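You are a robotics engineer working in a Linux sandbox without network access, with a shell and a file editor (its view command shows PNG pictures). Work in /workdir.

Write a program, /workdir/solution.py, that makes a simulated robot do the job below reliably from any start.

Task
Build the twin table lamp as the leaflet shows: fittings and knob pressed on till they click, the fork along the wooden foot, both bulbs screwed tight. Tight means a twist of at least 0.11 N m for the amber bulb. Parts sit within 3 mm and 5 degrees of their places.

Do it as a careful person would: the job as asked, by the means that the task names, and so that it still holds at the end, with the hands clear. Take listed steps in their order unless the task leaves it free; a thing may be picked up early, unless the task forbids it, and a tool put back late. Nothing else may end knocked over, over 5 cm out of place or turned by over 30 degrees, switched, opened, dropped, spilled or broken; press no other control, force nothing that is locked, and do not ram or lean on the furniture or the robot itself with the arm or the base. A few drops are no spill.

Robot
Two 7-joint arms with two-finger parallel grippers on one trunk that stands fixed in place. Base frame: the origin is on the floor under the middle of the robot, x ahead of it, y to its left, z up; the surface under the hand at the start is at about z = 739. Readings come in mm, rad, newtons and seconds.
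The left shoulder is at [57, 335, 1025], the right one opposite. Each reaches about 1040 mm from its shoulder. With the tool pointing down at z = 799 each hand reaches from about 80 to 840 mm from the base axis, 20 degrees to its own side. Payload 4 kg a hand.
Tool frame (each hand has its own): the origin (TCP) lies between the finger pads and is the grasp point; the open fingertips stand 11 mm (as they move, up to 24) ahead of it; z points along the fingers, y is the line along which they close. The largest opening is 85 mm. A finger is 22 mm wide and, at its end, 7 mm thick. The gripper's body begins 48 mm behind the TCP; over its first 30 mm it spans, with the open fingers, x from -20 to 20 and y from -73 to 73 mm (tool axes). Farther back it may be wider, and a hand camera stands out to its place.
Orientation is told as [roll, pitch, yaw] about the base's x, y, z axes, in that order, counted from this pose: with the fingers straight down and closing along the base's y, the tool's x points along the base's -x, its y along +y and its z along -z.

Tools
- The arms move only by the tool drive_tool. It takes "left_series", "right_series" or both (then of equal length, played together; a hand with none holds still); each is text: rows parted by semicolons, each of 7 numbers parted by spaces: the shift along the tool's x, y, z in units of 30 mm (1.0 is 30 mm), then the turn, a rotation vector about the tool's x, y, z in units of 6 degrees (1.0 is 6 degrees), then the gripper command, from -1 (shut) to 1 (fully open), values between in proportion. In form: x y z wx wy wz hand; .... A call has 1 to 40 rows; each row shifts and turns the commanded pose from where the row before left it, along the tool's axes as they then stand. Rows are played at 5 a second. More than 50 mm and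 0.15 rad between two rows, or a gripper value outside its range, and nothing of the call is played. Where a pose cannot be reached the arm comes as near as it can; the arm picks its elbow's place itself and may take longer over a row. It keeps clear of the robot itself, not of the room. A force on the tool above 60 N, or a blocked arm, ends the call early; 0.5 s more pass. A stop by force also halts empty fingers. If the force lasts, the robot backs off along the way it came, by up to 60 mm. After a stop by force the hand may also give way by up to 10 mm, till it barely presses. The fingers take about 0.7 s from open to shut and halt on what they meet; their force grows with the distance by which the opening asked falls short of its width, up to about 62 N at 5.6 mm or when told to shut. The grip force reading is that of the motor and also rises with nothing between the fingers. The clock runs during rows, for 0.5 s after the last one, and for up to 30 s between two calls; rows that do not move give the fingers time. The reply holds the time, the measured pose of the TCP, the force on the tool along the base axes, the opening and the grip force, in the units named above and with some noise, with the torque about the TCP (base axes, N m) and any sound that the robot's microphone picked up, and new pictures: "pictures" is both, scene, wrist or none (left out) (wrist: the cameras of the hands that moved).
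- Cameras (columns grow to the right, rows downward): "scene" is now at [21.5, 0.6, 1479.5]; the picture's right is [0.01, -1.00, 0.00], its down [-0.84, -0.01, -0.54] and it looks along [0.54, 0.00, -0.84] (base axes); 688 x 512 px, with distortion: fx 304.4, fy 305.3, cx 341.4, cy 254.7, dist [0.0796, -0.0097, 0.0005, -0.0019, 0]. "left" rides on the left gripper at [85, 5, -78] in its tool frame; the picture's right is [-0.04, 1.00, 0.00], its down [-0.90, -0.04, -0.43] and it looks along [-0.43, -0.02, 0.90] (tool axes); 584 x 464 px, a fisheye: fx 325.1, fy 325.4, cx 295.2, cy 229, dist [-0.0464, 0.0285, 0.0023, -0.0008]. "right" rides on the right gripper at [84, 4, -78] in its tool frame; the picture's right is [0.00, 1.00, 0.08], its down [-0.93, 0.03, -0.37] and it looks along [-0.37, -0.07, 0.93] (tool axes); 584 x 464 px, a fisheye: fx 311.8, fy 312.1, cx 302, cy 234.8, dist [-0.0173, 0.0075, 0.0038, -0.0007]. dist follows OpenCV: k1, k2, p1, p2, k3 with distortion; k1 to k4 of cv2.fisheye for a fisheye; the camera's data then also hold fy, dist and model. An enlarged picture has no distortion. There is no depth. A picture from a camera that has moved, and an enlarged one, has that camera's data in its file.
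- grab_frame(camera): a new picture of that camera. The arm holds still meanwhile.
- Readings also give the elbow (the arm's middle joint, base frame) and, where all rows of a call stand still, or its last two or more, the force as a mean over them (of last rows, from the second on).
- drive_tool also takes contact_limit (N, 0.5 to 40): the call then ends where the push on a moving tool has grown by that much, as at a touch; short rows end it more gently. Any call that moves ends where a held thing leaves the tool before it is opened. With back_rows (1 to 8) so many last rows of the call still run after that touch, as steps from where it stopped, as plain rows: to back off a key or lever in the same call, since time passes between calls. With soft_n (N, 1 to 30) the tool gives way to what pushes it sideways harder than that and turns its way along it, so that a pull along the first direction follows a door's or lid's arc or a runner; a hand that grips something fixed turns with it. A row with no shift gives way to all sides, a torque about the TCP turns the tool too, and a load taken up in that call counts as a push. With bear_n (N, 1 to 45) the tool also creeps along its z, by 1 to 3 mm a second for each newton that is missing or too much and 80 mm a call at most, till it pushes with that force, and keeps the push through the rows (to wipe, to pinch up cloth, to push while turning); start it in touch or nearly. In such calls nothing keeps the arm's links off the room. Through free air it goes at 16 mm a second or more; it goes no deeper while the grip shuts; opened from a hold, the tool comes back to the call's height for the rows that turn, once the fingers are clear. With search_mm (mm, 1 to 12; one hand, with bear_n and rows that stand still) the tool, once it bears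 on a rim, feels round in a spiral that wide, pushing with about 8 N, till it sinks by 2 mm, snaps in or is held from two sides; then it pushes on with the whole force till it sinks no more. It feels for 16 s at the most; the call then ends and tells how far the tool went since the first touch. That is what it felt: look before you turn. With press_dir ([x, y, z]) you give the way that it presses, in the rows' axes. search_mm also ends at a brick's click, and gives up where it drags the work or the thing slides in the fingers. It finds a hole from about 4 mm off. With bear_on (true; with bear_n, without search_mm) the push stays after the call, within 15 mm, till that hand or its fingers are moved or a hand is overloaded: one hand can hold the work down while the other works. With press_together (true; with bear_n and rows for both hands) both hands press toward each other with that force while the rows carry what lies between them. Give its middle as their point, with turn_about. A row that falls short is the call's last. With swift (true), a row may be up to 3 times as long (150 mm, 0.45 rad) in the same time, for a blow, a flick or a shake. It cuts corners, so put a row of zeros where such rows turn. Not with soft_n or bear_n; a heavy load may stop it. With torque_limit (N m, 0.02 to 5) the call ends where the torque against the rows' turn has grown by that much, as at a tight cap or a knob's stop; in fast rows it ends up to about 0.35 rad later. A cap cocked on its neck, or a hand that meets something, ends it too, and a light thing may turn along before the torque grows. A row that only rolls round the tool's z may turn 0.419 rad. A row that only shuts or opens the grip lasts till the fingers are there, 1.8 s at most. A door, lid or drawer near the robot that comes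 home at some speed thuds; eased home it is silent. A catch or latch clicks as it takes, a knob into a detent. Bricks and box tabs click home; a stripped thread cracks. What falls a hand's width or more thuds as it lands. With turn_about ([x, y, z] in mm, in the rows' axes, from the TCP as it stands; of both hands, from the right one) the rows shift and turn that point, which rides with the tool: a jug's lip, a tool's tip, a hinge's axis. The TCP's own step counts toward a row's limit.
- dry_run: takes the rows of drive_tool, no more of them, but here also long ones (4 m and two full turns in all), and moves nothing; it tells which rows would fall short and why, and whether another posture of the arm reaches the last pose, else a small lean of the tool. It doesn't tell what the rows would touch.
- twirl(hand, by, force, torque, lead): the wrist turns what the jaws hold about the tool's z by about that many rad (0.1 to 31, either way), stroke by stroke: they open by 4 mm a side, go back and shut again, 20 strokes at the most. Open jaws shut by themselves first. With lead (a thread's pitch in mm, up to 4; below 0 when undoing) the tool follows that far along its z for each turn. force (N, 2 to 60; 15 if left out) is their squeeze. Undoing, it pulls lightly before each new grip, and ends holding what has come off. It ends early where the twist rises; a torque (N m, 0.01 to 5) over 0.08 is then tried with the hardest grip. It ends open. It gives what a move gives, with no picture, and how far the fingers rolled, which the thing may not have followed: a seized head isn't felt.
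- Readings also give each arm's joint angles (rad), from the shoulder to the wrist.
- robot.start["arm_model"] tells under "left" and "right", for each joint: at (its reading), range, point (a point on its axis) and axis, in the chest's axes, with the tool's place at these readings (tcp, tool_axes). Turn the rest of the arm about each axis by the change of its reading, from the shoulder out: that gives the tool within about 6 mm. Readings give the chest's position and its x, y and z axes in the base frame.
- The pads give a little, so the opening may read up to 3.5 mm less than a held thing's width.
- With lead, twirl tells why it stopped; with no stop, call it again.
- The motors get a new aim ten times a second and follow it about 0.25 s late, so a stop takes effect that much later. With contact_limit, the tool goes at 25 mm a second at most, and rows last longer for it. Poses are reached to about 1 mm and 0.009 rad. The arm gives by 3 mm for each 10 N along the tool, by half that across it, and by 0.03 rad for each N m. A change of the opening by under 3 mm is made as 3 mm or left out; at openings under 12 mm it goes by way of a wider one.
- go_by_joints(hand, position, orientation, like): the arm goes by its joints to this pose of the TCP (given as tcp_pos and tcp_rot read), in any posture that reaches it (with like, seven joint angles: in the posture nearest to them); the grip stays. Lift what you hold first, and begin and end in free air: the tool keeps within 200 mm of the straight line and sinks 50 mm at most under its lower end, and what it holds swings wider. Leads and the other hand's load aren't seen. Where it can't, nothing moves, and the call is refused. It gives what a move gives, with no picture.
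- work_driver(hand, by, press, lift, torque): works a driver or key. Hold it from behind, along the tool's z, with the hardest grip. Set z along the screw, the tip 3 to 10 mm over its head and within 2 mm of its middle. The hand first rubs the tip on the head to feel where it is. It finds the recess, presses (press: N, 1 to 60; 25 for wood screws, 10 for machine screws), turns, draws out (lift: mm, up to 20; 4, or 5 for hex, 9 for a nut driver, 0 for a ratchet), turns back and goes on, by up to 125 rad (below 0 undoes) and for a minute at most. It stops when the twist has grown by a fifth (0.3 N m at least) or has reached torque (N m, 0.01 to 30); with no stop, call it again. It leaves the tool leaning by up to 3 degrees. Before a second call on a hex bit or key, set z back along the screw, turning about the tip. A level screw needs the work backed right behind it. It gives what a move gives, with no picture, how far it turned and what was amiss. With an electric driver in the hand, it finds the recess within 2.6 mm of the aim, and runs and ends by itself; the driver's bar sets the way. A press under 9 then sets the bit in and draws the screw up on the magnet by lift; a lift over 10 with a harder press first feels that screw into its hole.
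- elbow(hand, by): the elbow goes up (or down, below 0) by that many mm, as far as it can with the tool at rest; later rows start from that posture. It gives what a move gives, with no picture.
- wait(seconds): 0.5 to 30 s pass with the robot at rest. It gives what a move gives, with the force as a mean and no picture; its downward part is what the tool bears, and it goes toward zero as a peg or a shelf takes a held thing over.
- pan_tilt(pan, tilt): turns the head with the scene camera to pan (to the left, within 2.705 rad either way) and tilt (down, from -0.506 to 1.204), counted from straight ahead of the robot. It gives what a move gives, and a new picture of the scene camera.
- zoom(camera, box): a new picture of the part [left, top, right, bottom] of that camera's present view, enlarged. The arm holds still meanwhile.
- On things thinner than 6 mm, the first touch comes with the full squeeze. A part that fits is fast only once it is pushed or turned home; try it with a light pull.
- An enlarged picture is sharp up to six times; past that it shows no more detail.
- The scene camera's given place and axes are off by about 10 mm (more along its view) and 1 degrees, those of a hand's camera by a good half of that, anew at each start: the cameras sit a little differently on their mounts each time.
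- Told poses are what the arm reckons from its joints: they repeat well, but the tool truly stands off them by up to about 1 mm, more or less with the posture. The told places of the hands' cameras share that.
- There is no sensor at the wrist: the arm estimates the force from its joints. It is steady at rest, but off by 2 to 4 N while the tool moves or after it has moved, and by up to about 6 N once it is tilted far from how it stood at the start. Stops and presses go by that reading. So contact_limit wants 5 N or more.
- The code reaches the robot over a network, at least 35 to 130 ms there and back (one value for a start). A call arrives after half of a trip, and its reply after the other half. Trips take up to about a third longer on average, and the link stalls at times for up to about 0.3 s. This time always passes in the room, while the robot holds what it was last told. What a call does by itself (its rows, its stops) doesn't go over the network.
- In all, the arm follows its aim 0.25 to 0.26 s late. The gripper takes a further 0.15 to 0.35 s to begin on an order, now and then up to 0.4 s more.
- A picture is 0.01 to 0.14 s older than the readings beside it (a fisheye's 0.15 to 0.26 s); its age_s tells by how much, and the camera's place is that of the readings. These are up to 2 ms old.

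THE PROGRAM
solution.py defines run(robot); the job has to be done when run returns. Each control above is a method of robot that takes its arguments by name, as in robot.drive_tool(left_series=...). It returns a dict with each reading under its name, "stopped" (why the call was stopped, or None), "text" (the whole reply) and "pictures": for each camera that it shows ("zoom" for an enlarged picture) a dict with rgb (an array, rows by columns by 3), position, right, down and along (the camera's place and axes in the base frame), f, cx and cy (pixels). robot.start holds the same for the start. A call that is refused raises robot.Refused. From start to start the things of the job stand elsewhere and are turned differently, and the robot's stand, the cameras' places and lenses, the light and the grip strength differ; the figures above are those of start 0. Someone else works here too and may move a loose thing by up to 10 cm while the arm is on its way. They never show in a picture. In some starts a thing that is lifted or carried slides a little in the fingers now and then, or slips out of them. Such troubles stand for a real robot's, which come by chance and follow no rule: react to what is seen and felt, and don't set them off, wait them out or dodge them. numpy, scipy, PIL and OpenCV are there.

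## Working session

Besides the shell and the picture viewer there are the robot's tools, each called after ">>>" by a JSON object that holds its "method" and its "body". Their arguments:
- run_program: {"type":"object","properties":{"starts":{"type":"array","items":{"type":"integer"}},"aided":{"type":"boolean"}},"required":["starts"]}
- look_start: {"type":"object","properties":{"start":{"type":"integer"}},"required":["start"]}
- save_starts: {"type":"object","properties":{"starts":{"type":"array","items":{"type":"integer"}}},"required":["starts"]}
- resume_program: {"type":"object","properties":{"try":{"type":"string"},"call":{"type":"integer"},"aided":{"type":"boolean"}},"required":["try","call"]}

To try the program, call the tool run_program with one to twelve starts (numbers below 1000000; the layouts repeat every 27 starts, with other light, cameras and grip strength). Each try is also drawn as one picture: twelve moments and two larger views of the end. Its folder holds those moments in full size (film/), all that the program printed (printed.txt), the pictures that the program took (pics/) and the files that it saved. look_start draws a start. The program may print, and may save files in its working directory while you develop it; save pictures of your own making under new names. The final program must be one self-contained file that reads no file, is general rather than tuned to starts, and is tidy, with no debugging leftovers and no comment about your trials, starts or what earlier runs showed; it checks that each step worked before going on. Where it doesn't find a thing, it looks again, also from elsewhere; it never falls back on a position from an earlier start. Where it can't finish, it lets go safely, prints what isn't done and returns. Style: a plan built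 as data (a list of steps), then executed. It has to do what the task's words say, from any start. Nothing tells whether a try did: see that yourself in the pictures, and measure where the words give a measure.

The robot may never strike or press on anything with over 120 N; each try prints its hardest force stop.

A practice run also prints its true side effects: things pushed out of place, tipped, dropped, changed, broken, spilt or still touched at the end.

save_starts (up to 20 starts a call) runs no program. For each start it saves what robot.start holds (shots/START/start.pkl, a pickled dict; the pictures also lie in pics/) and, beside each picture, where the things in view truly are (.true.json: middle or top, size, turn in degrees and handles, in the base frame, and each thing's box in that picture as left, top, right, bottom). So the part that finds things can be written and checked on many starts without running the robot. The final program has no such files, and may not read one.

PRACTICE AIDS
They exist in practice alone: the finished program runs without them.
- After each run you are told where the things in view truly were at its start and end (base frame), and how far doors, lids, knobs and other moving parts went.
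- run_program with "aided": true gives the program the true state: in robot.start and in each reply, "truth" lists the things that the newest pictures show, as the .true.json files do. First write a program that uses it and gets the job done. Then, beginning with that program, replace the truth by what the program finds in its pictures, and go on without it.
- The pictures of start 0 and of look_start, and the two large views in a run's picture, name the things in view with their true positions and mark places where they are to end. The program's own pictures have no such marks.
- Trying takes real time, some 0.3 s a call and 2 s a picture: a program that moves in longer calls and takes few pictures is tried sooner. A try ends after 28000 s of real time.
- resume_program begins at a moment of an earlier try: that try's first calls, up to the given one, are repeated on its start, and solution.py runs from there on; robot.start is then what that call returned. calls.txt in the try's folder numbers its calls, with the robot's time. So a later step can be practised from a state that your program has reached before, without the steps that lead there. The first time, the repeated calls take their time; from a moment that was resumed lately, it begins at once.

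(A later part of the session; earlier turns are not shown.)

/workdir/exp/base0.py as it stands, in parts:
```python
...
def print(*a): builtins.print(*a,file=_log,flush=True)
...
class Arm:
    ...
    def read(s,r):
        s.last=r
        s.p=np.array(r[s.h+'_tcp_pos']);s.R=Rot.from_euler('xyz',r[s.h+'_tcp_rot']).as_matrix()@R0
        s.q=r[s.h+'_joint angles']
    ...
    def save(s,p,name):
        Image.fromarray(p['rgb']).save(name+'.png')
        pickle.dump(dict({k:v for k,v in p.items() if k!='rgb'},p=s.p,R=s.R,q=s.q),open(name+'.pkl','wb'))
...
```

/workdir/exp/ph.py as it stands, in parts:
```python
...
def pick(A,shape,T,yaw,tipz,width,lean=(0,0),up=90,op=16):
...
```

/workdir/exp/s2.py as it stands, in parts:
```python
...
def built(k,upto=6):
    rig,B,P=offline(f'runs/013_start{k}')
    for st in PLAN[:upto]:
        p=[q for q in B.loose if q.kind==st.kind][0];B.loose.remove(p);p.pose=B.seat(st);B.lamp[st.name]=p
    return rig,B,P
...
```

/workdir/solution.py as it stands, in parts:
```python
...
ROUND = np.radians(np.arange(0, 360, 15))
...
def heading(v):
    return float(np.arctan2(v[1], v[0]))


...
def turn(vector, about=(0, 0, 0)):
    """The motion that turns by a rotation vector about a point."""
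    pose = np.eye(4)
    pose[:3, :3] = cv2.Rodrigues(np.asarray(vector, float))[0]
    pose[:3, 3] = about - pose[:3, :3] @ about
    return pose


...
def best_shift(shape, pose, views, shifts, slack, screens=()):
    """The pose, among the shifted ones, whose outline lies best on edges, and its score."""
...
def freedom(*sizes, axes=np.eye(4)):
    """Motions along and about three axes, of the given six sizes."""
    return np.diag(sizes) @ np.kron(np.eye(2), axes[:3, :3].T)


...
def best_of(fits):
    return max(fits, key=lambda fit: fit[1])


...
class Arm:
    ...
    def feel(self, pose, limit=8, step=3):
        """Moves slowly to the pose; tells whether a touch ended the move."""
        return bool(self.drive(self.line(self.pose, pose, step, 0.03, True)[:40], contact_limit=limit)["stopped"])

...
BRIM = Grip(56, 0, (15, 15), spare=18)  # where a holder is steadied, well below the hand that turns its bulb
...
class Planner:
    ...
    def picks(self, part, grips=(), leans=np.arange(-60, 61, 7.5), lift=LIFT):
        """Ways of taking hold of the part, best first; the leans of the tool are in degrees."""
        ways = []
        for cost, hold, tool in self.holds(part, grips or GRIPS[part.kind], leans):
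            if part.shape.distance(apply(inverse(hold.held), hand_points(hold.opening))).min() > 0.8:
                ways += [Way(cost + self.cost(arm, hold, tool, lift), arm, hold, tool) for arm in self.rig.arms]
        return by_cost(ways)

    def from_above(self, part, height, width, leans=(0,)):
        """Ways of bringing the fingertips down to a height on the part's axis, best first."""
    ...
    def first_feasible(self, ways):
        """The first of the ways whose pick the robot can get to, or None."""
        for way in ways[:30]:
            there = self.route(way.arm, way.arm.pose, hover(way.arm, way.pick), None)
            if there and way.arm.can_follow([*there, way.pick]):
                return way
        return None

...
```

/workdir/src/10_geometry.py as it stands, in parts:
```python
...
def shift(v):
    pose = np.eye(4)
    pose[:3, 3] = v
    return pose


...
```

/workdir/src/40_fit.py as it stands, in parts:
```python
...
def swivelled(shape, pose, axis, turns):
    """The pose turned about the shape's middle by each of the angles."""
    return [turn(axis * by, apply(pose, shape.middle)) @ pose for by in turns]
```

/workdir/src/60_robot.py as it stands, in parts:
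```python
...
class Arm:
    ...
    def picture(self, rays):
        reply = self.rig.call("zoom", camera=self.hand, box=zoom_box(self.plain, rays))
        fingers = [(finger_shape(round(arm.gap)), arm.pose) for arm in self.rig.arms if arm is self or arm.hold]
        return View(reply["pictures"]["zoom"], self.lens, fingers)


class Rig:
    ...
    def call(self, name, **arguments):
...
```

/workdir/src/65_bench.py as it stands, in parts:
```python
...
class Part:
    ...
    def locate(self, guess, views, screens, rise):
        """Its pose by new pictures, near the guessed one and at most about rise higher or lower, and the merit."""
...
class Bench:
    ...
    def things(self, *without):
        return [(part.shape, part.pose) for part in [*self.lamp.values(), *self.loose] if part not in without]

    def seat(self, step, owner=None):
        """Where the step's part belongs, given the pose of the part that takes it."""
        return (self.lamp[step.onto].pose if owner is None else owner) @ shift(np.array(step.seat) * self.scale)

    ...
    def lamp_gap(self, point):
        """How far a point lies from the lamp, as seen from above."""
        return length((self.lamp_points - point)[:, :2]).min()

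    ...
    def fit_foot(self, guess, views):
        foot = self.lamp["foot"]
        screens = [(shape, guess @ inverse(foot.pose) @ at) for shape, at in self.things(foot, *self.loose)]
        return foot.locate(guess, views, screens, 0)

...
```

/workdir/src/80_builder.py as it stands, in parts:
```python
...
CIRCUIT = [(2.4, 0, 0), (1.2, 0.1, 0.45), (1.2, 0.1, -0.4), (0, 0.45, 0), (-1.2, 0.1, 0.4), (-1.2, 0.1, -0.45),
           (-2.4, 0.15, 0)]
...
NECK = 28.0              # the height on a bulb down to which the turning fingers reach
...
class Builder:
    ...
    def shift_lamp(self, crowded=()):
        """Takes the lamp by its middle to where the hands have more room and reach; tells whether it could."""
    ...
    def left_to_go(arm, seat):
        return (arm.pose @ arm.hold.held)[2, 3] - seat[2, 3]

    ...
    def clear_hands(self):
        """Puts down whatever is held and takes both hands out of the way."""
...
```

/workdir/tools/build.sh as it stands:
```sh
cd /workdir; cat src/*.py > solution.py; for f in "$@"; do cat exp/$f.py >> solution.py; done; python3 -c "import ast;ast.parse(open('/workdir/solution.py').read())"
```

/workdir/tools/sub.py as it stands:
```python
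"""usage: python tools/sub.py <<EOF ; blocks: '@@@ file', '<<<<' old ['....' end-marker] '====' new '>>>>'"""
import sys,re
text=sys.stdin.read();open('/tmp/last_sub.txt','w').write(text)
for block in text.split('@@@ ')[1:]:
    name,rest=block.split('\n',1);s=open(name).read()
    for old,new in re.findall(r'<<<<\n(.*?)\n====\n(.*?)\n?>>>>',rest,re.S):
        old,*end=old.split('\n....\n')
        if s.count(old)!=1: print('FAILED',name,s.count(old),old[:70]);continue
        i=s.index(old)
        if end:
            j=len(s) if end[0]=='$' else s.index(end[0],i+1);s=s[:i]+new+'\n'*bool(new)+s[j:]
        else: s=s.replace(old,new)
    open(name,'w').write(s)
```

View /tmp/m.png

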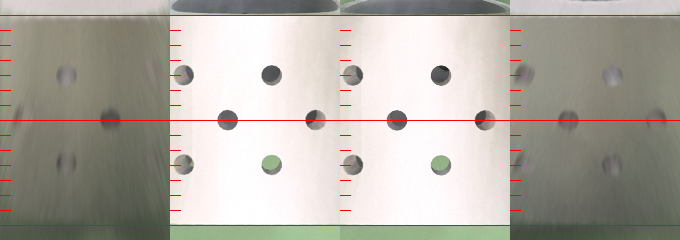

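```bash
cd /workdir
awk 'length>120{print FILENAME":"FNR": "$0}' src/*.py; python -m pyflakes solution.py 2>&1 | head -3; cat src/47_calibrate.py
```

```text
src/25_parts.py:27:     "knob": Shape(Lathe("black", [(0, 13), (3.2, 13), (3.2, 0), (14, 0), (14, 17), (12.5, 18.5), (0, 18.5)], (2, 3, 4))),
src/25_parts.py:32:     "cap": Shape(Lathe("red", [(0, 12), (10.2, 12), (10.2, 0), (13.5, 0), (13.5, 16.5), (10.5, 19.6), (0, 20.5)], (2, 3, 4, 5))),
src/30_view.py:76:                 pixels = np.clip(self.project(apply(pose, hull.points[hull.vertices])), -1e4, 1e4).round().astype(np.int32)
src/45_search.py:105:             pose, support = refine(shape, pose, views, freedom(3, 3, 3, 0, 0, 0.2), screens, (shape.radius / 20, 2, 1.5, 1.2))
src/47_calibrate.py:18:     guesses = [shift(way * depth) @ pose for depth in (-16, 0, 16) for pose in swivelled(shape, rough, Z, (-0.07, 0, 0.07))]
src/60_robot.py:16:     matrix = np.array([[picture["f"], 0, picture["cx"]], [0, picture.get("fy", picture["f"]), picture["cy"]], [0, 0, 1]])
src/60_robot.py:187:         reply = self.rig.call("twirl", hand=self.hand, by=by, force=squeeze, torque=torque, lead=2.8 if by > 0 else -2.8)
src/65_bench.py:32:             return locate(self.shape, guesses, views, freedom(0.3, 4, 4, 0, 0, 0, axes=axes), screens, plane=axes[:3, 1:3].T)
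src/65_bench.py:78:         return [part for part in self.loose if self.lamp_gap(part.middle) < 8 and part.shape.lowest(part.pose) > self.table + 20]
src/65_bench.py:115:             fits.append(self.fit_foot(best_of(best_shift(foot.shape, pose, [view], shifts, 3) for pose in poses)[0], [view]))
src/80_builder.py:87:         turns = [tool_pose([0, 0, 0], bearing + np.pi + roll, out * aside - sideways * ahead) for roll, ahead, aside in CIRCUIT]
src/80_builder.py:160:         pose, merit = locate(owner.shape, swivelled(owner.shape, owner.pose, Z, sorted({-swivel, 0, swivel}, key=abs)), views,
src/80_builder.py:266:             return [shift(seat[:3, 3]) @ turn(Z * (heading(self.bench.lamp["foot"].pose[:3, 0]) + yaw)) for yaw in (0, np.pi)]
src/80_builder.py:286:             crowded = [part for part in candidates if self.bench.lamp_gap(part.middle) < near and part not in self.bench.riders]
src/80_builder.py:331:         """Lowers the held part and tells whether it touched; a fork is kept along the foot, since its click may lock it."""
src/80_builder.py:364:             arm.feel(shift(Z * max(step.depth + 10 - self.left_to_go(arm, self.bench.seat(step)), 0)) @ arm.pose, limit=25)
src/80_builder.py:471:             bulb = self.bench.lamp.get(step.name) or Part(step.kind, self.bench.shapes[step.kind], self.bench.seat(step))
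src/80_builder.py:473:             pinches = [way for way in self.planner.picks(self.bench.lamp[step.onto], [BRIM], (-70, 70)) if way.pick[2, 0] < 0]
src/80_builder.py:475:                       self.planner.first_feasible([way for way in turns if way.arm is not arm])) for arm in self.rig.arms]
python3.13: No module named pyflakes
# ---------------------------------------------------------------- calibration on the wooden foot

def learn_table_colour(views, table):
    points = grid(spaced(280, 760, 15), spaced(-450, 450, 15), [table])
    for lens in {view.lens for view in views}:
        tints = [sample(view.tint, view.project(points[in_sight(points, view, ())]))
                 for view in views if view.lens is lens]
        lens.table_tint = np.median(np.vstack(tints), 0)


def showing_whole(shape, pose, views):
    return [view for view in views if in_sight(apply(pose, shape.skin(15)[0]), view, ()).mean() > 0.85]


def apparent_pose(shape, rough, view):
    """The pose that fits one picture alone, whatever that camera's errors, and its merit."""
    way = unit(apply(rough, shape.middle) - view.eye)
    guesses = [shift(way * depth) @ pose for depth in (-16, 0, 16) for pose in swivelled(shape, rough, Z, (-0.07, 0, 0.07))]
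    pose, _ = locate(shape, guesses, [view], freedom(15, 15, 15, 0.02, 0.02, 0.08), span=18)
    return locate(shape, [pose], [view], freedom(10, 10, 10, 0.03, 0.03, 0.05), span=0)


def rough_foot(shape, volume):
    """Where the foot about is, while the cameras are not yet calibrated, and the merit of that."""
    fits = [(None, 0.0)]
    for pose in list(volume.hunches(shape, rest_turns("foot", 0), ()))[::4]:
        for view in showing_whole(shape, pose, volume.views_of(pose[:3, 3]))[:2]:
            seen, merit = best_of(apparent_pose(shape, guess, view) for guess in swivelled(shape, pose, Z, (0, np.pi)))
            middle = view.on_level(view.project(apply(seen, shape.middle)), volume.table + shape.middle[2])
            fits.append((shift(middle) @ turn(Z * heading(seen[:3, 0])) @ shift(-shape.middle), merit))
    return best_of(fits)


def calibrate(shape, rough, views):
    """Sets the lenses' corrections so that all pictures agree about the foot.

    Returns the foot's pose and its size as a multiple of the shape's, or None if the pictures disagree.
    """
    lenses = list(dict.fromkeys(view.lens for view in views))
    fits = {view: apparent_pose(shape, rough, view) for view in showing_whole(shape, rough, views)}
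    sightings = {view: inverse(view.pose) @ pose for view, (pose, merit) in fits.items() if merit > CREDIBLE}

    def unpack(values):
        fixes = {lens: shift(5 * fix[:3]) @ turn(fix[3:] / 100) for lens, fix in zip(lenses, values[5:].reshape(-1, 6))}
        return shift(values[:3]) @ rough @ turn(Z * values[3] / 100), 1 + values[4] / 100, fixes

    def misfit(values):
        foot, growth, fixes = unpack(values)
        errors = [values[5:]]
        for view, seen in sightings.items():
            due, ray = inverse(view.told @ fixes[view.lens]) @ foot, apply(seen, shape.middle) * growth
            off = apply(due, shape.middle * growth) - ray
            off -= 0.6 * unit(ray) * (off @ unit(ray))
            errors += [off / (0.3 + 0.0015 * length(ray)), rotation_vector(due @ inverse(seen)) / 0.01]
        return np.concatenate(errors)

    if any(sum(view.lens is lens for view in sightings) < 5 for lens in lenses):
        return None
    result = least_squares(misfit, np.zeros(5 + 6 * len(lenses)), loss="soft_l1")
    if np.abs(result.fun).mean() > 1.5:
        return None
    foot, growth, fixes = unpack(result.x)
    for lens in lenses:
        lens.fix = fixes[lens]
    return foot, growth
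```

```bash
cd /workdir && awk 'length>120' src/*.py | wc -l && cat src/20_solids.py
```

```text
19
# ---------------------------------------------------------------- solids

class Lathe:
    """A solid of revolution. Its profile lists (radius, height) corners counter-clockwise.

    Rims are the numbers of those corners that show as a line.
    """

    def __init__(self, colour, profile, rims=(), at=np.eye(4)):
        self.colour, self.at, self.back = colour, at, inverse(at)
        self.corners = np.array(profile, float)
        self.sides = np.roll(self.corners, -1, 0) - self.corners
        self.normals = unit(self.sides[:, ::-1] * [1, -1])
        self.rims = list(rims)

    def scaled(self, k):
        return Lathe(self.colour, self.corners * k, self.rims, shift(self.at[:3, 3] * (k - 1)) @ self.at)

    def distance(self, points):
        across, along = np.hypot(points[:, 0], points[:, 1]) + 1e-4, points[:, 2] + 1e-4
        nearest, inside = np.full(len(points), np.inf), np.zeros(len(points), bool)
        for corner, (out, up) in zip(self.corners, self.sides):
            r, z = across - corner[0], along - corner[1]
            if corner[0] > 0 or out > 0:
                part = np.clip((r * out + z * up) / (out ** 2 + up ** 2), 0, 1)
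                nearest = np.minimum(nearest, (r - part * out) ** 2 + (z - part * up) ** 2)
            if up:
                inside ^= (z / up >= 0) & (z / up < 1) & (r < z / up * out)
        return np.sqrt(nearest) * np.where(inside, -1, 1)

    @lru_cache(maxsize=None)
    def along_sides(self, gap):
        rows = [[*(corner + t * side), *normal]
                for corner, side, normal in zip(self.corners, self.sides, self.normals)
                if corner[0] > 0 or side[0] > 0 for t in between(length(side), gap)]
        return np.array(rows).T

    def outline(self, eye, gap):
        """Points and tangents of the rims and of the contour as seen from eye."""
        r, z, out, up = self.along_sides(gap)
        cosine = (out * r + up * (z - eye[2])) / (out * np.hypot(*eye[:2]) + 1e-9)
        r, z, out, up, cosine = (v[abs(cosine) < 1][:, None] for v in (r, z, out, up, cosine))
        points, tangents = [], []
        for sign in (-1, 1):
            radial = ring(heading(eye) + sign * np.arccos(cosine[:, 0]))
            points.append(radial * r + Z * z)
            tangents.append(Z * out - radial * up)
        for radius, height in self.corners[self.rims]:
            turns = 2 * np.pi * between(2 * np.pi * radius, gap)
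            points.append(ring(turns) * radius + Z * height)
            tangents.append(ring(turns + np.pi / 2))
        return np.vstack(points), np.vstack(tangents)

    def skin(self, gap):
        """Points and normals all over the surface."""
        points, normals = [], []
        edges = np.hstack([self.corners, unit(self.normals + np.roll(self.normals, 1, 0))])[self.rims]
        for r, z, out, up in [*self.along_sides(gap).T, *edges]:
            radial = ring(2 * np.pi * between(2 * np.pi * r, gap))
            points.append(radial * r + Z * z)
            normals.append(radial * out + Z * up)
        return np.vstack(points), np.vstack(normals)


class Box:
    """A box about its middle, with rounded edges."""

    def __init__(self, colour, size, at, rounding=0.0):
        self.colour, self.at, self.back = colour, at, inverse(at)
        self.half, self.rounding = np.array(size) / 2, rounding

    def scaled(self, k):
        return Box(self.colour, self.half * 2 * k, shift(self.at[:3, 3] * (k - 1)) @ self.at, self.rounding * k)

    def distance(self, points):
        beyond = np.abs(points) - (self.half - self.rounding)
        return length(np.maximum(beyond, 0)) + np.minimum(beyond.max(-1), 0) - self.rounding

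    def outline(self, eye, gap):
        core = self.half - self.rounding
        points, tangents = [np.empty((0, 3))], [np.empty((0, 3))]
        for axis, a, b in itertools.product(range(3), (-1, 1), (-1, 1)):
            along, signs = np.eye(3)[axis], np.roll([0, a, b], axis)
            normal = unit(np.cross(along, signs * core - eye))
            normal = normal * np.sign(normal @ signs)
            if (normal * signs).min() > -1e-6:
                steps = (2 * between(2 * core[axis], gap) - 1) * core[axis]
                points.append(signs * core + self.rounding * normal + steps[:, None] * along)
                tangents.append(np.tile(along, (len(steps), 1)))
        return np.vstack(points), np.vstack(tangents)

    def skin(self, gap):
        points = grid(*(spaced(-h, h, gap) for h in self.half))
        faces = np.sign(points) * (np.abs(points) > self.half - 1e-6)
        return points[faces.any(1)], unit(faces[faces.any(1)])


class Shape:
    """A rigid thing made of lathes and boxes."""

    def __init__(self, *solids):
        self.solids = solids

    def scaled(self, k):
        return Shape(*(solid.scaled(k) for solid in self.solids))

    def exact_distance(self, points):
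        return np.min([solid.distance(apply(solid.back, points)) for solid in self.solids], 0)

    @cached_property
    def raster(self):
        """Signed distances on a raster round the shape, the raster's corner and its cell size."""
        points, cell = self.skin(3)[0], max(0.8, self.radius / 50)
        axes = [np.arange(low - 15, high + 15, cell) for low, high in zip(points.min(0), points.max(0))]
        slabs = [self.exact_distance(grid(some, *axes[1:])) for some in np.array_split(axes[0], 12)]
        return np.float32(np.concatenate(slabs)).reshape([len(axis) for axis in axes]), points.min(0) - 15, cell

    def distance(self, points):
        """How far the points lie outside the shape; far from it, the figure errs on the short side."""
        distances, corner, cell = self.raster
        cells = (points - corner) / cell
        within = np.clip(cells, 0, np.array(distances.shape) - 1)
        near = ndimage.map_coordinates(distances, np.moveaxis(within, -1, 0), order=1)
        return np.copysign(np.hypot(near, length(cells - within) * cell), near)

    def outline(self, eye, gap):
        lines = [(solid.at, *solid.outline(apply(solid.back, eye), gap)) for solid in self.solids]
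        return (np.vstack([apply(at, points) for at, points, _ in lines]),
                np.vstack([tangents @ at[:3, :3].T for at, _, tangents in lines]))

    @lru_cache(maxsize=None)
    def skin(self, gap):
        """Points, normals and colours of the outer surface."""
        skins = [(solid, *solid.skin(gap)) for solid in self.solids]
        points = np.vstack([apply(solid.at, p) for solid, p, _ in skins])
        normals = np.vstack([n @ solid.at[:3, :3].T for solid, _, n in skins])
        colours = np.concatenate([[solid.colour] * len(p) for solid, p, _ in skins])
        outside = self.exact_distance(points + 0.6 * normals) > 0
        return points[outside], normals[outside], colours[outside]

    @cached_property
    def hulls(self):
        return [ConvexHull(apply(solid.at, solid.skin(5)[0])) for solid in self.solids]

    def encloses(self, points, margin):
        """Which of the points lie in one of the solids, its hollows included."""
        return np.any([(points @ hull.equations[:, :3].T + hull.equations[:, 3]).max(1) < margin
                       for hull in self.hulls], 0)

    @cached_property
    def middle(self):
        points = self.skin(3)[0]
        return (points.min(0) + points.max(0)) / 2

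    @cached_property
    def radius(self):
        return float(length(self.skin(3)[0] - self.middle).max())

    @cached_property
    def top(self):
        """How high the shape is round its axis."""
        points = self.skin(3)[0]
        return float(points[length(points[:, :2]) < 15, 2].max())

    def lowest(self, pose):
        return float(apply(pose, self.skin(3)[0])[:, 2].min())

    def hides(self, points, eye):
        """Which of the points the shape hides from eye."""
        way, far = unit(eye - points), length(eye - points)
        ahead = ((self.middle - points) * way).sum(1)
        chord = np.sqrt(np.maximum((self.radius + 1) ** 2 - length(self.middle - points) ** 2 + ahead ** 2, 0))
        gone, end = np.maximum(ahead - chord, 0), np.minimum(ahead + chord, far)
        hidden = np.zeros(len(points), bool)
        live = np.flatnonzero(gone < end)
        while len(live):
            steps = gone[live, None] + np.arange(6)
            clear = self.distance(points[live, None] + way[live, None] * steps[..., None])
            hidden[live] = clear.min(1) < -0.3
            gone[live] = steps[:, -1] + np.maximum(clear[:, -1], 1)
            live = live[~hidden[live] & (gone[live] < end[live])]
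        return hidden


def joined(things):
    """One shape made of several (shape, pose) pairs."""
    solids = []
    for shape, pose in things:
        for solid in map(copy.copy, shape.solids):
            solid.at, solid.back = pose @ solid.at, inverse(pose @ solid.at)
            solids.append(solid)
    return Shape(*solids)


def rod(colour, radius, low, high, at=np.eye(4), rims=(1, 2)):
    return Lathe(colour, [(0, low), (radius, low), (radius, high), (0, high)], rims, at)


def tube(colour, bore, radius, low, high, at=np.eye(4), rims=(0, 1, 2, 3)):
    return Lathe(colour, [(bore, low), (radius, low), (radius, high), (bore, high)], rims, at)
```

```bash
cd /workdir && cp -r src /tmp/src_before_tidy && python tools/sub.py <<'EOF'
@@@ src/25_parts.py
<<<<
(12.5, 18.5), (0, 18.5)], (2, 3, 4))),
====
(12.5, 18.5), (0, 18.5)],
                        (2, 3, 4))),
>>>>
<<<<
(10.5, 19.6), (0, 20.5)], (2, 3, 4, 5))),
====
(10.5, 19.6), (0, 20.5)],
                       (2, 3, 4, 5))),
>>>>
@@@ src/30_view.py
<<<<
-1e4, 1e4).round().astype(np.int32)
                cv2.fillConvexPoly(mask, cv2.convexHull(pixels), 1)
====
-1e4, 1e4)
                cv2.fillConvexPoly(mask, cv2.convexHull(pixels.round().astype(np.int32)), 1)
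>>>>
@@@ src/45_search.py
<<<<
        fits = [(None, 0.0)]
====
        fits, reaches = [(None, 0.0)], (shape.radius / 20, 2, 1.5, 1.2)
>>>>
<<<<
screens, (shape.radius / 20, 2, 1.5, 1.2))
====
screens, reaches)
>>>>
@@@ src/47_calibrate.py
<<<<
    guesses = [shift(way * depth) @ pose for depth in (-16, 0, 16) for pose in swivelled(shape, rough, Z, (-0.07, 0, 0.07))]
====
    guesses = [shift(way * depth) @ pose
               for depth in (-16, 0, 16) for pose in swivelled(shape, rough, Z, (-0.07, 0, 0.07))]
>>>>
@@@ src/60_robot.py
<<<<
    matrix = np.array([[picture["f"], 0, picture["cx"]], [0, picture.get("fy", picture["f"]), picture["cy"]], [0, 0, 1]])
====
    matrix = np.array([[picture["f"], 0, picture["cx"]], [0, picture.get("fy", picture["f"]), picture["cy"]], Z])
>>>>
<<<<
        reply = self.rig.call("twirl", hand=self.hand, by=by, force=squeeze, torque=torque, lead=2.8 if by > 0 else -2.8)
====
        lead = PITCH if by > 0 else -PITCH
        reply = self.rig.call("twirl", hand=self.hand, by=by, force=squeeze, torque=torque, lead=lead)
>>>>
<<<<
DOWN = np.diag([-1.0, 1.0, -1.0, 1.0])
====
DOWN = np.diag([-1.0, 1.0, -1.0, 1.0])
PITCH = 2.8  # of the bulbs' thread
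>>>>
EOF
awk 'length>120' src/*.py | wc -l
```

```text
12
```

```bash
cd /workdir && python tools/sub.py <<'EOF'
@@@ src/65_bench.py
<<<<
            return locate(self.shape, guesses, views, freedom(0.3, 4, 4, 0, 0, 0, axes=axes), screens, plane=axes[:3, 1:3].T)
====
            moves = freedom(0.3, 4, 4, 0, 0, 0, axes=axes)
            return locate(self.shape, guesses, views, moves, screens, plane=axes[:3, 1:3].T)
>>>>
<<<<
        return [part for part in self.loose if self.lamp_gap(part.middle) < 8 and
====
        return [part for part in self.loose
                if self.lamp_gap(part.middle) < 8 and
>>>>
<<<<
            fits.append(self.fit_foot(best_of(best_shift(foot.shape, pose, [view], shifts, 3) for pose in poses)[0], [view]))
====
            guess, _ = best_of(best_shift(foot.shape, pose, [view], shifts, 3) for pose in poses)
            fits.append(self.fit_foot(guess, [view]))
>>>>
<<<<
    def better_stand(self, crowded):
====
    def crowds(self, part, within):
        """Whether the lamp stands that near to a part on the table."""
        return self.lamp_gap(part.middle) < within and part not in self.riders

    def better_stand(self, crowded):
>>>>
@@@ src/80_builder.py
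<<<<
out * aside - sideways * ahead) for roll, ahead, aside in CIRCUIT]
====
out * aside - sideways * ahead)
                 for roll, ahead, aside in CIRCUIT]
>>>>
<<<<
        pose, merit = locate(owner.shape, swivelled(owner.shape, owner.pose, Z, sorted({-swivel, 0, swivel}, key=abs)), views,
                             freedom(4, 4, 0.7, 0, 0, swivel / 2), self.bench.things(owner, *self.bench.loose), span=8)
====
        guesses = swivelled(owner.shape, owner.pose, Z, sorted({-swivel, 0, swivel}, key=abs))
        screens = self.bench.things(owner, *self.bench.loose)
        pose, merit = locate(owner.shape, guesses, views, freedom(4, 4, 0.7, 0, 0, swivel / 2), screens, span=8)
>>>>
<<<<
        if step.kind == "fork":
            return [shift(seat[:3, 3]) @ turn(Z * (heading(self.bench.lamp["foot"].pose[:3, 0]) + yaw)) for yaw in (0, np.pi)]
        return [shift(seat[:3, 3]) @ turn(Z * yaw) for yaw in ROUND]
====
        along_foot = heading(self.bench.lamp["foot"].pose[:3, 0]) + np.array([0, np.pi])
        return [shift(seat[:3, 3]) @ turn(Z * yaw) for yaw in (along_foot if step.kind == "fork" else ROUND)]
>>>>
<<<<
            candidates, near = (
....
            if crowded and self.shift_lamp(parts):
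====
            if way:
                crowded = way.cost > bearable and self.bench.crowds(way.hold.part, 45)
            else:
                crowded = any(self.bench.crowds(part, 110) for part in parts)
>>>>
<<<<
            arm.feel(shift(Z * max(step.depth + 10 - self.left_to_go(arm, self.bench.seat(step)), 0)) @ arm.pose, limit=25)
====
            rise = max(step.depth + 10 - self.left_to_go(arm, self.bench.seat(step)), 0)
            arm.feel(shift(Z * rise) @ arm.pose, limit=25)
>>>>
<<<<
        for _ in range(4):
            self.clear_hands()
            bulb = self.bench.lamp.get(
....
            if any(map(all, pairs)):
====
        bench, planner = self.bench, self.planner
        for _ in range(4):
            self.clear_hands()
            bulb = bench.lamp.get(step.name) or Part(step.kind, bench.shapes[step.kind], bench.seat(step))
            turns = planner.from_above(bulb, NECK * bench.scale, 40)
            pinches = [way for way in planner.picks(bench.lamp[step.onto], [BRIM], (-70, 70)) if way.pick[2, 0] < 0]
            pairs = [(planner.first_feasible([way for way in pinches if way.arm is arm]),
                      planner.first_feasible([way for way in turns if way.arm is not arm])) for arm in self.rig.arms]
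>>>>
<<<<
        """Lowers the held part and tells whether it touched; a fork is kept along the foot, since its click may lock it."""
====
        """Lowers the held part and tells whether it touched. A fork is kept along the foot: its click may lock it."""
>>>>
<<<<
            except Trouble as trouble:
                print(f"{step.name}: {trouble}")
====
            except (Trouble, ValueError, cv2.error) as trouble:  # the last two come of pictures that show too little
                print(f"{step.name}: {trouble}")
>>>>
EOF
awk 'length>120{print FILENAME":"FNR}' src/*.py; sh tools/build.sh; python - <<'EOF'
import ast,re
s=open('/workdir/solution.py').read();t=ast.parse(s)
names={n.name for n in ast.walk(t) if isinstance(n,(ast.FunctionDef,ast.ClassDef))}|{a.asname or a.name for n in ast.walk(t) if isinstance(n,(ast.Import,ast.ImportFrom)) for a in n.names}|{x.id for n in t.body if isinstance(n,ast.Assign) for g in n.targets for x in ast.walk(g) if isinstance(x,ast.Name)}
print('unused:',[n for n in names if len(re.findall(r'\b'+n+r'\b',s))<2])
EOF
diff -r /tmp/src_before_tidy src | grep -c '^[<>]'; OMP_NUM_THREADS=1 python exp/sim.py 2:0 & OMP_NUM_THREADS=1 python exp/sim.py 7:1; wait
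```

```text
unused: ['run']
73
7:1 [394, 53, 115] |kn 3 |st 0 |fo 6 |ca 1 |ho 0 |ho 1 |bu 5 st4 |bu 6 st4 |sh 0 |sh 1 |fo 40s
2:0 [598, 6, -87] |kn 1 |st 0 |fo 8 |ca 1 |ho 0 |ho 0 |bu 2 4 st7 |bu 11 5 st5 |sh 2 |sh 2 |fo 58s
```

>>> {"method": "run_program", "body": {"starts": [12,13,14,15,16,17]}}

```text
start 12: the program ran to its end; ended at 1349 s after 580 calls; force stops 0; side effects: none; picture: runs/039_start12/film.png
truly, at the start (base frame, mm): wooden lamp foot middle [500.0, 25.0, 763.0], turned 71.0 degrees; drilled pipe shade middle [450.0, 248.0, 769.0], turned -46.0 degrees; drilled pipe shade middle [721.0, 243.0, 769.0], turned -34.0 degrees; black dimmer knob middle [542.0, -242.0, 744.0], turned 40.0 degrees; white stem pipe middle [584.0, 214.0, 774.0], turned -89.0 degrees; grey pipe fork middle [745.0, 91.0, 788.0], turned -103.0 degrees; red end cap middle [386.0, 135.0, 745.0], turned 111.0 degrees; black lamp holder middle [672.0, 117.0, 758.0], turned -125.0 degrees; amber bulb middle [743.0, -216.0, 749.0], turned -151.0 degrees; black lamp holder middle [525.0, -186.0, 758.0], turned 87.0 degrees; amber bulb middle [669.0, 23.0, 749.0], turned 116.0 degrees; blue gland nut middle [557.0, 337.0, 759.0], turned -87.0 degrees; white cable gland middle [608.0, 340.0, 755.0], turned -87.0 degrees; opal bulb middle [662.0, 343.0, 767.0], turned -87.0 degrees; drilled parts block middle [608.0, 340.0, 746.0], turned -87.0 degrees; cream lamp holder middle [519.0, 447.0, 754.0], turned -39.0 degrees
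truly, at the end (base frame, mm): wooden lamp foot middle [496.0, 26.0, 763.0], turned 72.0 degrees; drilled pipe shade middle [502.0, 88.0, 934.0], turned -62.0 degrees; drilled pipe shade middle [466.0, -28.0, 934.0], turned -94.0 degrees; black dimmer knob middle [539.0, 72.0, 778.0], turned 132.0 degrees; white stem pipe middle [484.0, 30.0, 810.0], turned -102.0 degrees; grey pipe fork middle [484.0, 30.0, 864.0], turned -108.0 degrees; red end cap middle [484.0, 30.0, 890.0], turned 97.0 degrees; black lamp holder middle [466.0, -28.0, 907.0], turned -27.0 degrees; amber bulb middle [466.0, -28.0, 943.0], turned -58.0 degrees; black lamp holder middle [503.0, 88.0, 907.0], turned 119.0 degrees; amber bulb middle [503.0, 88.0, 944.0], turned -22.0 degrees; cream lamp holder middle [549.0, 409.0, 754.0], turned -26.0 degrees; blue gland nut middle [557.0, 337.0, 759.0], turned -87.0 degrees; slim shade jar middle [748.0, 537.0, 781.0], turned -83.0 degrees; white cable gland middle [608.0, 340.0, 755.0], turned -87.0 degrees; silver reflector cone middle [696.0, 439.0, 751.0], turned 90.0 degrees
second holder: the second holder does not show in its seat
The lamp is built.

start 13: the program ran to its end; ended at 1161 s after 499 calls; force stops 0; side effects: none; picture: runs/039_start13/film.png
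truly, at the start (base frame, mm): wooden lamp foot middle [468.0, 41.0, 762.0], turned 144.0 degrees; drilled pipe shade middle [505.0, 251.0, 768.0], turned 154.0 degrees; drilled pipe shade middle [658.0, 255.0, 768.0], turned -134.0 degrees; black dimmer knob middle [629.0, 161.0, 744.0], turned 163.0 degrees; white stem pipe middle [493.0, 158.0, 773.0], turned -82.0 degrees; grey pipe fork middle [726.0, 65.0, 786.0], turned -92.0 degrees; red end cap middle [734.0, -198.0, 745.0], turned -146.0 degrees; black lamp holder middle [699.0, -119.0, 758.0], turned 95.0 degrees; amber bulb middle [637.0, 102.0, 749.0], turned 146.0 degrees; black lamp holder middle [421.0, -168.0, 758.0], turned -164.0 degrees; amber bulb middle [618.0, -250.0, 749.0], turned 1.0 degrees; four-hole block middle [561.0, -164.0, 745.0], turned -78.0 degrees; opal bulb middle [570.0, 344.0, 766.0], turned -138.0 degrees; white cable gland middle [535.0, 382.0, 755.0], turned -138.0 degrees; drilled parts block middle [535.0, 382.0, 746.0], turned -138.0 degrees; blue gland nut middle [503.0, 419.0, 759.0], turned -138.0 degrees
truly, at the end (base frame, mm): wooden lamp foot middle [468.0, 40.0, 762.0], turned 143.0 degrees; drilled pipe shade middle [415.0, 67.0, 925.0], turned 139.0 degrees; drilled pipe shade middle [508.0, -3.0, 925.0], turned -163.0 degrees; black dimmer knob middle [441.0, 94.0, 776.0], turned 178.0 degrees; white stem pipe middle [461.0, 32.0, 807.0], turned -97.0 degrees; grey pipe fork middle [461.0, 32.0, 858.0], turned -37.0 degrees; red end cap middle [461.0, 32.0, 882.0], turned -119.0 degrees; black lamp holder middle [507.0, -3.0, 899.0], turned 107.0 degrees; amber bulb middle [415.0, 66.0, 934.0], turned 16.0 degrees; black lamp holder middle [415.0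, 66.0, 899.0], turned -149.0 degrees; amber bulb middle [507.0, -3.0, 934.0], turned 106.0 degrees; cream lamp holder middle [451.0, 464.0, 754.0], turned -132.0 degrees; blue gland nut middle [503.0, 419.0, 759.0], turned -138.0 degrees; silver reflector cone middle [586.0, 458.0, 751.0], turned 101.0 degrees; white cable gland middle [535.0, 382.0, 755.0], turned -138.0 degrees; drilled parts block middle [535.0, 382.0, 746.0], turned -138.0 degrees
first shade: the shade is not where it was
The lamp is built.

start 14: the program ran to its end; ended at 1213 s after 545 calls; force stops 0; side effects: none; picture: runs/039_start14/film.png
truly, at the start (base frame, mm): wooden lamp foot middle [652.0, -115.0, 772.0], turned -84.0 degrees; drilled pipe shade middle [733.0, 171.0, 779.0], turned 67.0 degrees; drilled pipe shade middle [643.0, 136.0, 779.0], turned 170.0 degrees; black dimmer knob middle [787.0, -165.0, 755.0], turned 93.0 degrees; white stem pipe middle [545.0, -3.0, 783.0], turned -90.0 degrees; grey pipe fork middle [808.0, -64.0, 796.0], turned 83.0 degrees; red end cap middle [630.0, 56.0, 756.0], turned -108.0 degrees; black lamp holder middle [582.0, -357.0, 769.0], turned 133.0 degrees; amber bulb middle [521.0, -172.0, 760.0], turned 9.0 degrees; black lamp holder middle [472.0, -74.0, 768.0], turned 43.0 degrees; amber bulb middle [795.0, -253.0, 759.0], turned -7.0 degrees; blue gland nut middle [669.0, 266.0, 769.0], turned -111.0 degrees; cream lamp holder middle [618.0, 322.0, 765.0], turned -136.0 degrees; white cable gland middle [714.0, 249.0, 766.0], turned -111.0 degrees; drilled parts block middle [714.0, 249.0, 757.0], turned -111.0 degrees; opal bulb middle [762.0, 230.0, 777.0], turned -111.0 degrees
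truly, at the end (base frame, mm): wooden lamp foot middle [553.0, -42.0, 772.0], turned -84.0 degrees; drilled pipe shade middle [558.0, 17.0, 936.0], turned 7.0 degrees; drilled pipe shade middle [568.0, -97.0, 935.0], turned 140.0 degrees; black dimmer knob middle [532.0, -98.0, 787.0], turned -58.0 degrees; white stem pipe middle [564.0, -40.0, 818.0], turned -108.0 degrees; grey pipe fork middle [564.0, -40.0, 868.0], turned 95.0 degrees; red end cap middle [564.0, -40.0, 893.0], turned -79.0 degrees; black lamp holder middle [559.0, 17.0, 910.0], turned 0.0 degrees; amber bulb middle [558.0, 17.0, 945.0], turned -48.0 degrees; black lamp holder middle [568.0, -98.0, 909.0], turned 27.0 degrees; amber bulb middle [568.0, -97.0, 944.0], turned -168.0 degrees; cream lamp holder middle [618.0, 322.0, 765.0], turned -136.0 degrees; four-hole block middle [666.0, -319.0, 755.0], turned -138.0 degrees; blue gland nut middle [669.0, 266.0, 769.0], turned -111.0 degrees; silver reflector cone middle [725.0, 326.0, 761.0], turned 37.0 degrees; black lamp body middle [829.0, 659.0, 802.0], turned -101.0 degrees
The lamp is built.

start 15: the program ran to its end; ended at 1424 s after 632 calls; force stops 0; side effects: none; picture: runs/039_start15/film.png
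truly, at the start (base frame, mm): wooden lamp foot middle [575.0, 91.0, 776.0], turned -100.0 degrees; drilled pipe shade middle [438.0, 147.0, 782.0], turned -162.0 degrees; drilled pipe shade middle [743.0, 337.0, 782.0], turned 154.0 degrees; black dimmer knob middle [686.0, 227.0, 757.0], turned 7.0 degrees; white stem pipe middle [527.0, 229.0, 787.0], turned -62.0 degrees; grey pipe fork middle [756.0, 156.0, 794.0], turned -122.0 degrees; red end cap middle [555.0, 374.0, 758.0], turned 50.0 degrees; black lamp holder middle [762.0, -99.0, 771.0], turned 123.0 degrees; amber bulb middle [476.0, -27.0, 762.0], turned -81.0 degrees; black lamp holder middle [665.0, -188.0, 771.0], turned -4.0 degrees; amber bulb middle [702.0, 37.0, 762.0], turned 70.0 degrees; four-hole block middle [632.0, -85.0, 758.0], turned -88.0 degrees; blue gland nut middle [545.0, 426.0, 772.0], turned -88.0 degrees; white cable gland middle [595.0, 428.0, 768.0], turned -88.0 degrees; drilled parts block middle [595.0, 428.0, 760.0], turned -88.0 degrees; opal bulb middle [648.0, 431.0, 780.0], turned -88.0 degrees
truly, at the end (base frame, mm): wooden lamp foot middle [506.0, 34.0, 776.0], turned -101.0 degrees; drilled pipe shade middle [506.0, -26.0, 943.0], turned -162.0 degrees; drilled pipe shade middle [529.0, 89.0, 943.0], turned 79.0 degrees; black dimmer knob middle [469.0, -16.0, 790.0], turned -12.0 degrees; white stem pipe middle [517.0, 32.0, 822.0], turned -79.0 degrees; grey pipe fork middle [517.0, 32.0, 874.0], turned -101.0 degrees; red end cap middle [517.0, 32.0, 899.0], turned 65.0 degrees; black lamp holder middle [529.0, 90.0, 916.0], turned 152.0 degrees; amber bulb middle [506.0, -26.0, 952.0], turned -112.0 degrees; black lamp holder middle [506.0, -26.0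, 916.0], turned 10.0 degrees; amber bulb middle [529.0, 89.0, 952.0], turned -75.0 degrees; cream lamp holder middle [526.0, 515.0, 767.0], turned -98.0 degrees; blue gland nut middle [545.0, 426.0, 772.0], turned -88.0 degrees; silver reflector cone middle [615.0, 522.0, 763.0], turned 78.0 degrees; white cable gland middle [595.0, 428.0, 768.0], turned -88.0 degrees; drilled parts block middle [595.0, 428.0, 760.0], turned -88.0 degrees
second bulb: the two hands cannot get at the second bulb
The lamp is built.

start 16: the program ran to its end; ended at 1205 s after 541 calls; force stops 0; side effects: none; picture: runs/039_start16/film.png
truly, at the start (base frame, mm): wooden lamp foot middle [504.0, 3.0, 773.0], turned 65.0 degrees; drilled pipe shade middle [603.0, 209.0, 779.0], turned 30.0 degrees; drilled pipe shade middle [693.0, 285.0, 779.0], turned -14.0 degrees; black dimmer knob middle [509.0, 208.0, 754.0], turned 23.0 degrees; white stem pipe middle [507.0, 128.0, 784.0], turned -122.0 degrees; grey pipe fork middle [690.0, 55.0, 797.0], turned -65.0 degrees; red end cap middle [771.0, -170.0, 755.0], turned -87.0 degrees; black lamp holder middle [506.0, -300.0, 768.0], turned 5.0 degrees; amber bulb middle [709.0, -64.0, 759.0], turned 152.0 degrees; black lamp holder middle [496.0, -157.0, 768.0], turned -162.0 degrees; amber bulb middle [632.0, -289.0, 759.0], turned -130.0 degrees; blue gland nut middle [513.0, 311.0, 769.0], turned -72.0 degrees; white cable gland middle [560.0, 327.0, 765.0], turned -72.0 degrees; opal bulb middle [611.0, 343.0, 777.0], turned -72.0 degrees; drilled parts block middle [560.0, 327.0, 757.0], turned -72.0 degrees; four-hole block middle [653.0, -171.0, 755.0], turned -96.0 degrees
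truly, at the end (base frame, mm): wooden lamp foot middle [504.0, 4.0, 773.0], turned 65.0 degrees; drilled pipe shade middle [518.0, 63.0, 941.0], turned 14.0 degrees; drilled pipe shade middle [468.0, -45.0, 941.0], turned 0.0 degrees; black dimmer knob middle [552.0, 43.0, 788.0], turned 22.0 degrees; white stem pipe middle [494.0, 9.0, 819.0], turned -122.0 degrees; grey pipe fork middle [494.0, 9.0, 871.0], turned -115.0 degrees; red end cap middle [494.0, 9.0, 897.0], turned -58.0 degrees; black lamp holder middle [469.0, -45.0, 914.0], turned 35.0 degrees; amber bulb middle [469.0, -45.0, 950.0], turned 167.0 degrees; black lamp holder middle [519.0, 63.0, 914.0], turned -147.0 degrees; amber bulb middle [519.0, 63.0, 950.0], turned -157.0 degrees; cream lamp holder middle [471.0, 389.0, 765.0], turned -31.0 degrees; slim shade jar middle [688.0, 534.0, 790.0], turned -30.0 degrees; black lamp body middle [614.0, 721.0, 804.0], turned -97.0 degrees; silver reflector cone middle [561.0, 410.0, 760.0], turned 124.0 degrees; opal bulb middle [611.0, 343.0, 777.0], turned -72.0 degrees
cap: the cap is not where it was
The lamp is built.

start 17: the program ran to its end; ended at 1502 s after 710 calls; force stops 0; side effects: none; picture: runs/039_start17/film.png
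truly, at the start (base frame, mm): wooden lamp foot middle [658.0, 18.0, 761.0], turned -87.0 degrees; drilled pipe shade middle [548.0, 236.0, 767.0], turned -77.0 degrees; drilled pipe shade middle [785.0, -91.0, 767.0], turned 117.0 degrees; black dimmer knob middle [646.0, 152.0, 743.0], turned 64.0 degrees; white stem pipe middle [634.0, 242.0, 772.0], turned -126.0 degrees; grey pipe fork middle [738.0, 239.0, 779.0], turned 22.0 degrees; red end cap middle [368.0, 86.0, 744.0], turned 167.0 degrees; black lamp holder middle [459.0, -95.0, 757.0], turned -51.0 degrees; amber bulb middle [786.0, -210.0, 748.0], turned -5.0 degrees; black lamp holder middle [484.0, 78.0, 757.0], turned -171.0 degrees; amber bulb middle [570.0, -50.0, 748.0], turned -38.0 degrees; blue gland nut middle [508.0, 360.0, 758.0], turned -95.0 degrees; opal bulb middle [607.0, 351.0, 765.0], turned -95.0 degrees; white cable gland middle [556.0, 356.0, 754.0], turned -95.0 degrees; drilled parts block middle [556.0, 356.0, 746.0], turned -95.0 degrees; cream lamp holder middle [501.0, 432.0, 753.0], turned -73.0 degrees
truly, at the end (base frame, mm): wooden lamp foot middle [513.0, 57.0, 761.0], turned -88.0 degrees; drilled pipe shade middle [548.0, 236.0, 767.0], turned -77.0 degrees; drilled pipe shade middle [785.0, -91.0, 767.0], turned 117.0 degrees; black dimmer knob middle [489.0, 2.0, 775.0], turned 33.0 degrees; white stem pipe middle [524.0, 57.0, 806.0], turned -138.0 degrees; grey pipe fork middle [524.0, 57.0, 857.0], turned -87.0 degrees; red end cap middle [524.0, 57.0, 881.0], turned -107.0 degrees; black lamp holder middle [521.0, 115.0, 898.0], turned -39.0 degrees; amber bulb middle [527.0, -1.0, 932.0], turned 116.0 degrees; black lamp holder middle [527.0, -1.0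, 898.0], turned 172.0 degrees; amber bulb middle [522.0, 117.0, 939.0], turned 61.0 degrees; cream lamp holder middle [501.0, 432.0, 753.0], turned -73.0 degrees; slim shade jar middle [699.0, 534.0, 778.0], turned -103.0 degrees; blue gland nut middle [508.0, 360.0, 758.0], turned -95.0 degrees; silver reflector cone middle [637.0, 460.0, 751.0], turned 100.0 degrees; white cable gland middle [556.0, 356.0, 754.0], turned -95.0 degrees
cap: the cap is not where it was
cap: the left arm stopped short: out of reach
cap: the left arm stopped short: out of reach
cap: the left arm stopped short: out of reach
second bulb: the right arm has no clear way
second bulb: the right arm has no clear way
second bulb: the right arm has no clear way
second bulb: the right arm has no clear way
second bulb: the right arm has no clear way
second bulb: the right arm has no clear way
second bulb: the right arm has no clear way
second bulb: the right arm has no clear way
Not done: screw_in second bulb; set_on first shade; set_on second shade; straighten fork; the hands are not clear, since the right arm has no clear way
```

```bash
cd /workdir; ls runs/039_start17/film | tail -4; tail -42 runs/039_start17/calls.txt | awk '{printf "%s %s %s; ",$1,$2,$4}'; python -c "
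from PIL import Image
im=Image.open('runs/039_start17/film.png');print(im.size);w,h=im.size;im.crop((0,int(h*.6),w,h)).resize((1200,int(1200*h*.4/w))).save('/tmp/m.png')"; sh tools/build.sh dbg
```

```text
08_857s.png
09_1118s.png
10_1309s.png
11_1502s.png
669 1432.1 zoom; 670 1436.0 drive_tool; 671 1436.1 zoom; 672 1440.0 drive_tool; 673 1440.0 zoom; 674 1443.9 drive_tool; 675 1443.9 zoom; 676 1447.8 drive_tool; 677 1447.8 zoom; 678 1451.7 drive_tool; 679 1451.8 zoom; 680 1455.6 drive_tool; 681 1455.7 zoom; 682 1459.7 drive_tool; 683 1459.8 zoom; 684 1463.8 drive_tool; 685 1463.8 zoom; 686 1466.6 drive_tool; 687 1466.7 zoom; 688 1468.2 drive_tool; 689 1468.2 zoom; 690 1471.5 drive_tool; 691 1473.1 drive_tool; 692 1474.4 drive_tool; 693 1478.6 drive_tool; 694 1479.9 drive_tool; 695 1481.9 drive_tool; 696 1484.7 drive_tool; 697 1487.4 drive_tool; 698 1487.5 zoom; 699 1490.6 drive_tool; 700 1490.7 zoom; 701 1493.8 drive_tool; 702 1493.8 zoom; 703 1496.9 drive_tool; 704 1497.0 zoom; 705 1497.7 zoom; 706 1498.5 zoom; 707 1499.2 zoom; 708 1500.0 zoom; 709 1500.7 zoom; 710 1501.5 zoom; (1280, 1000)
```

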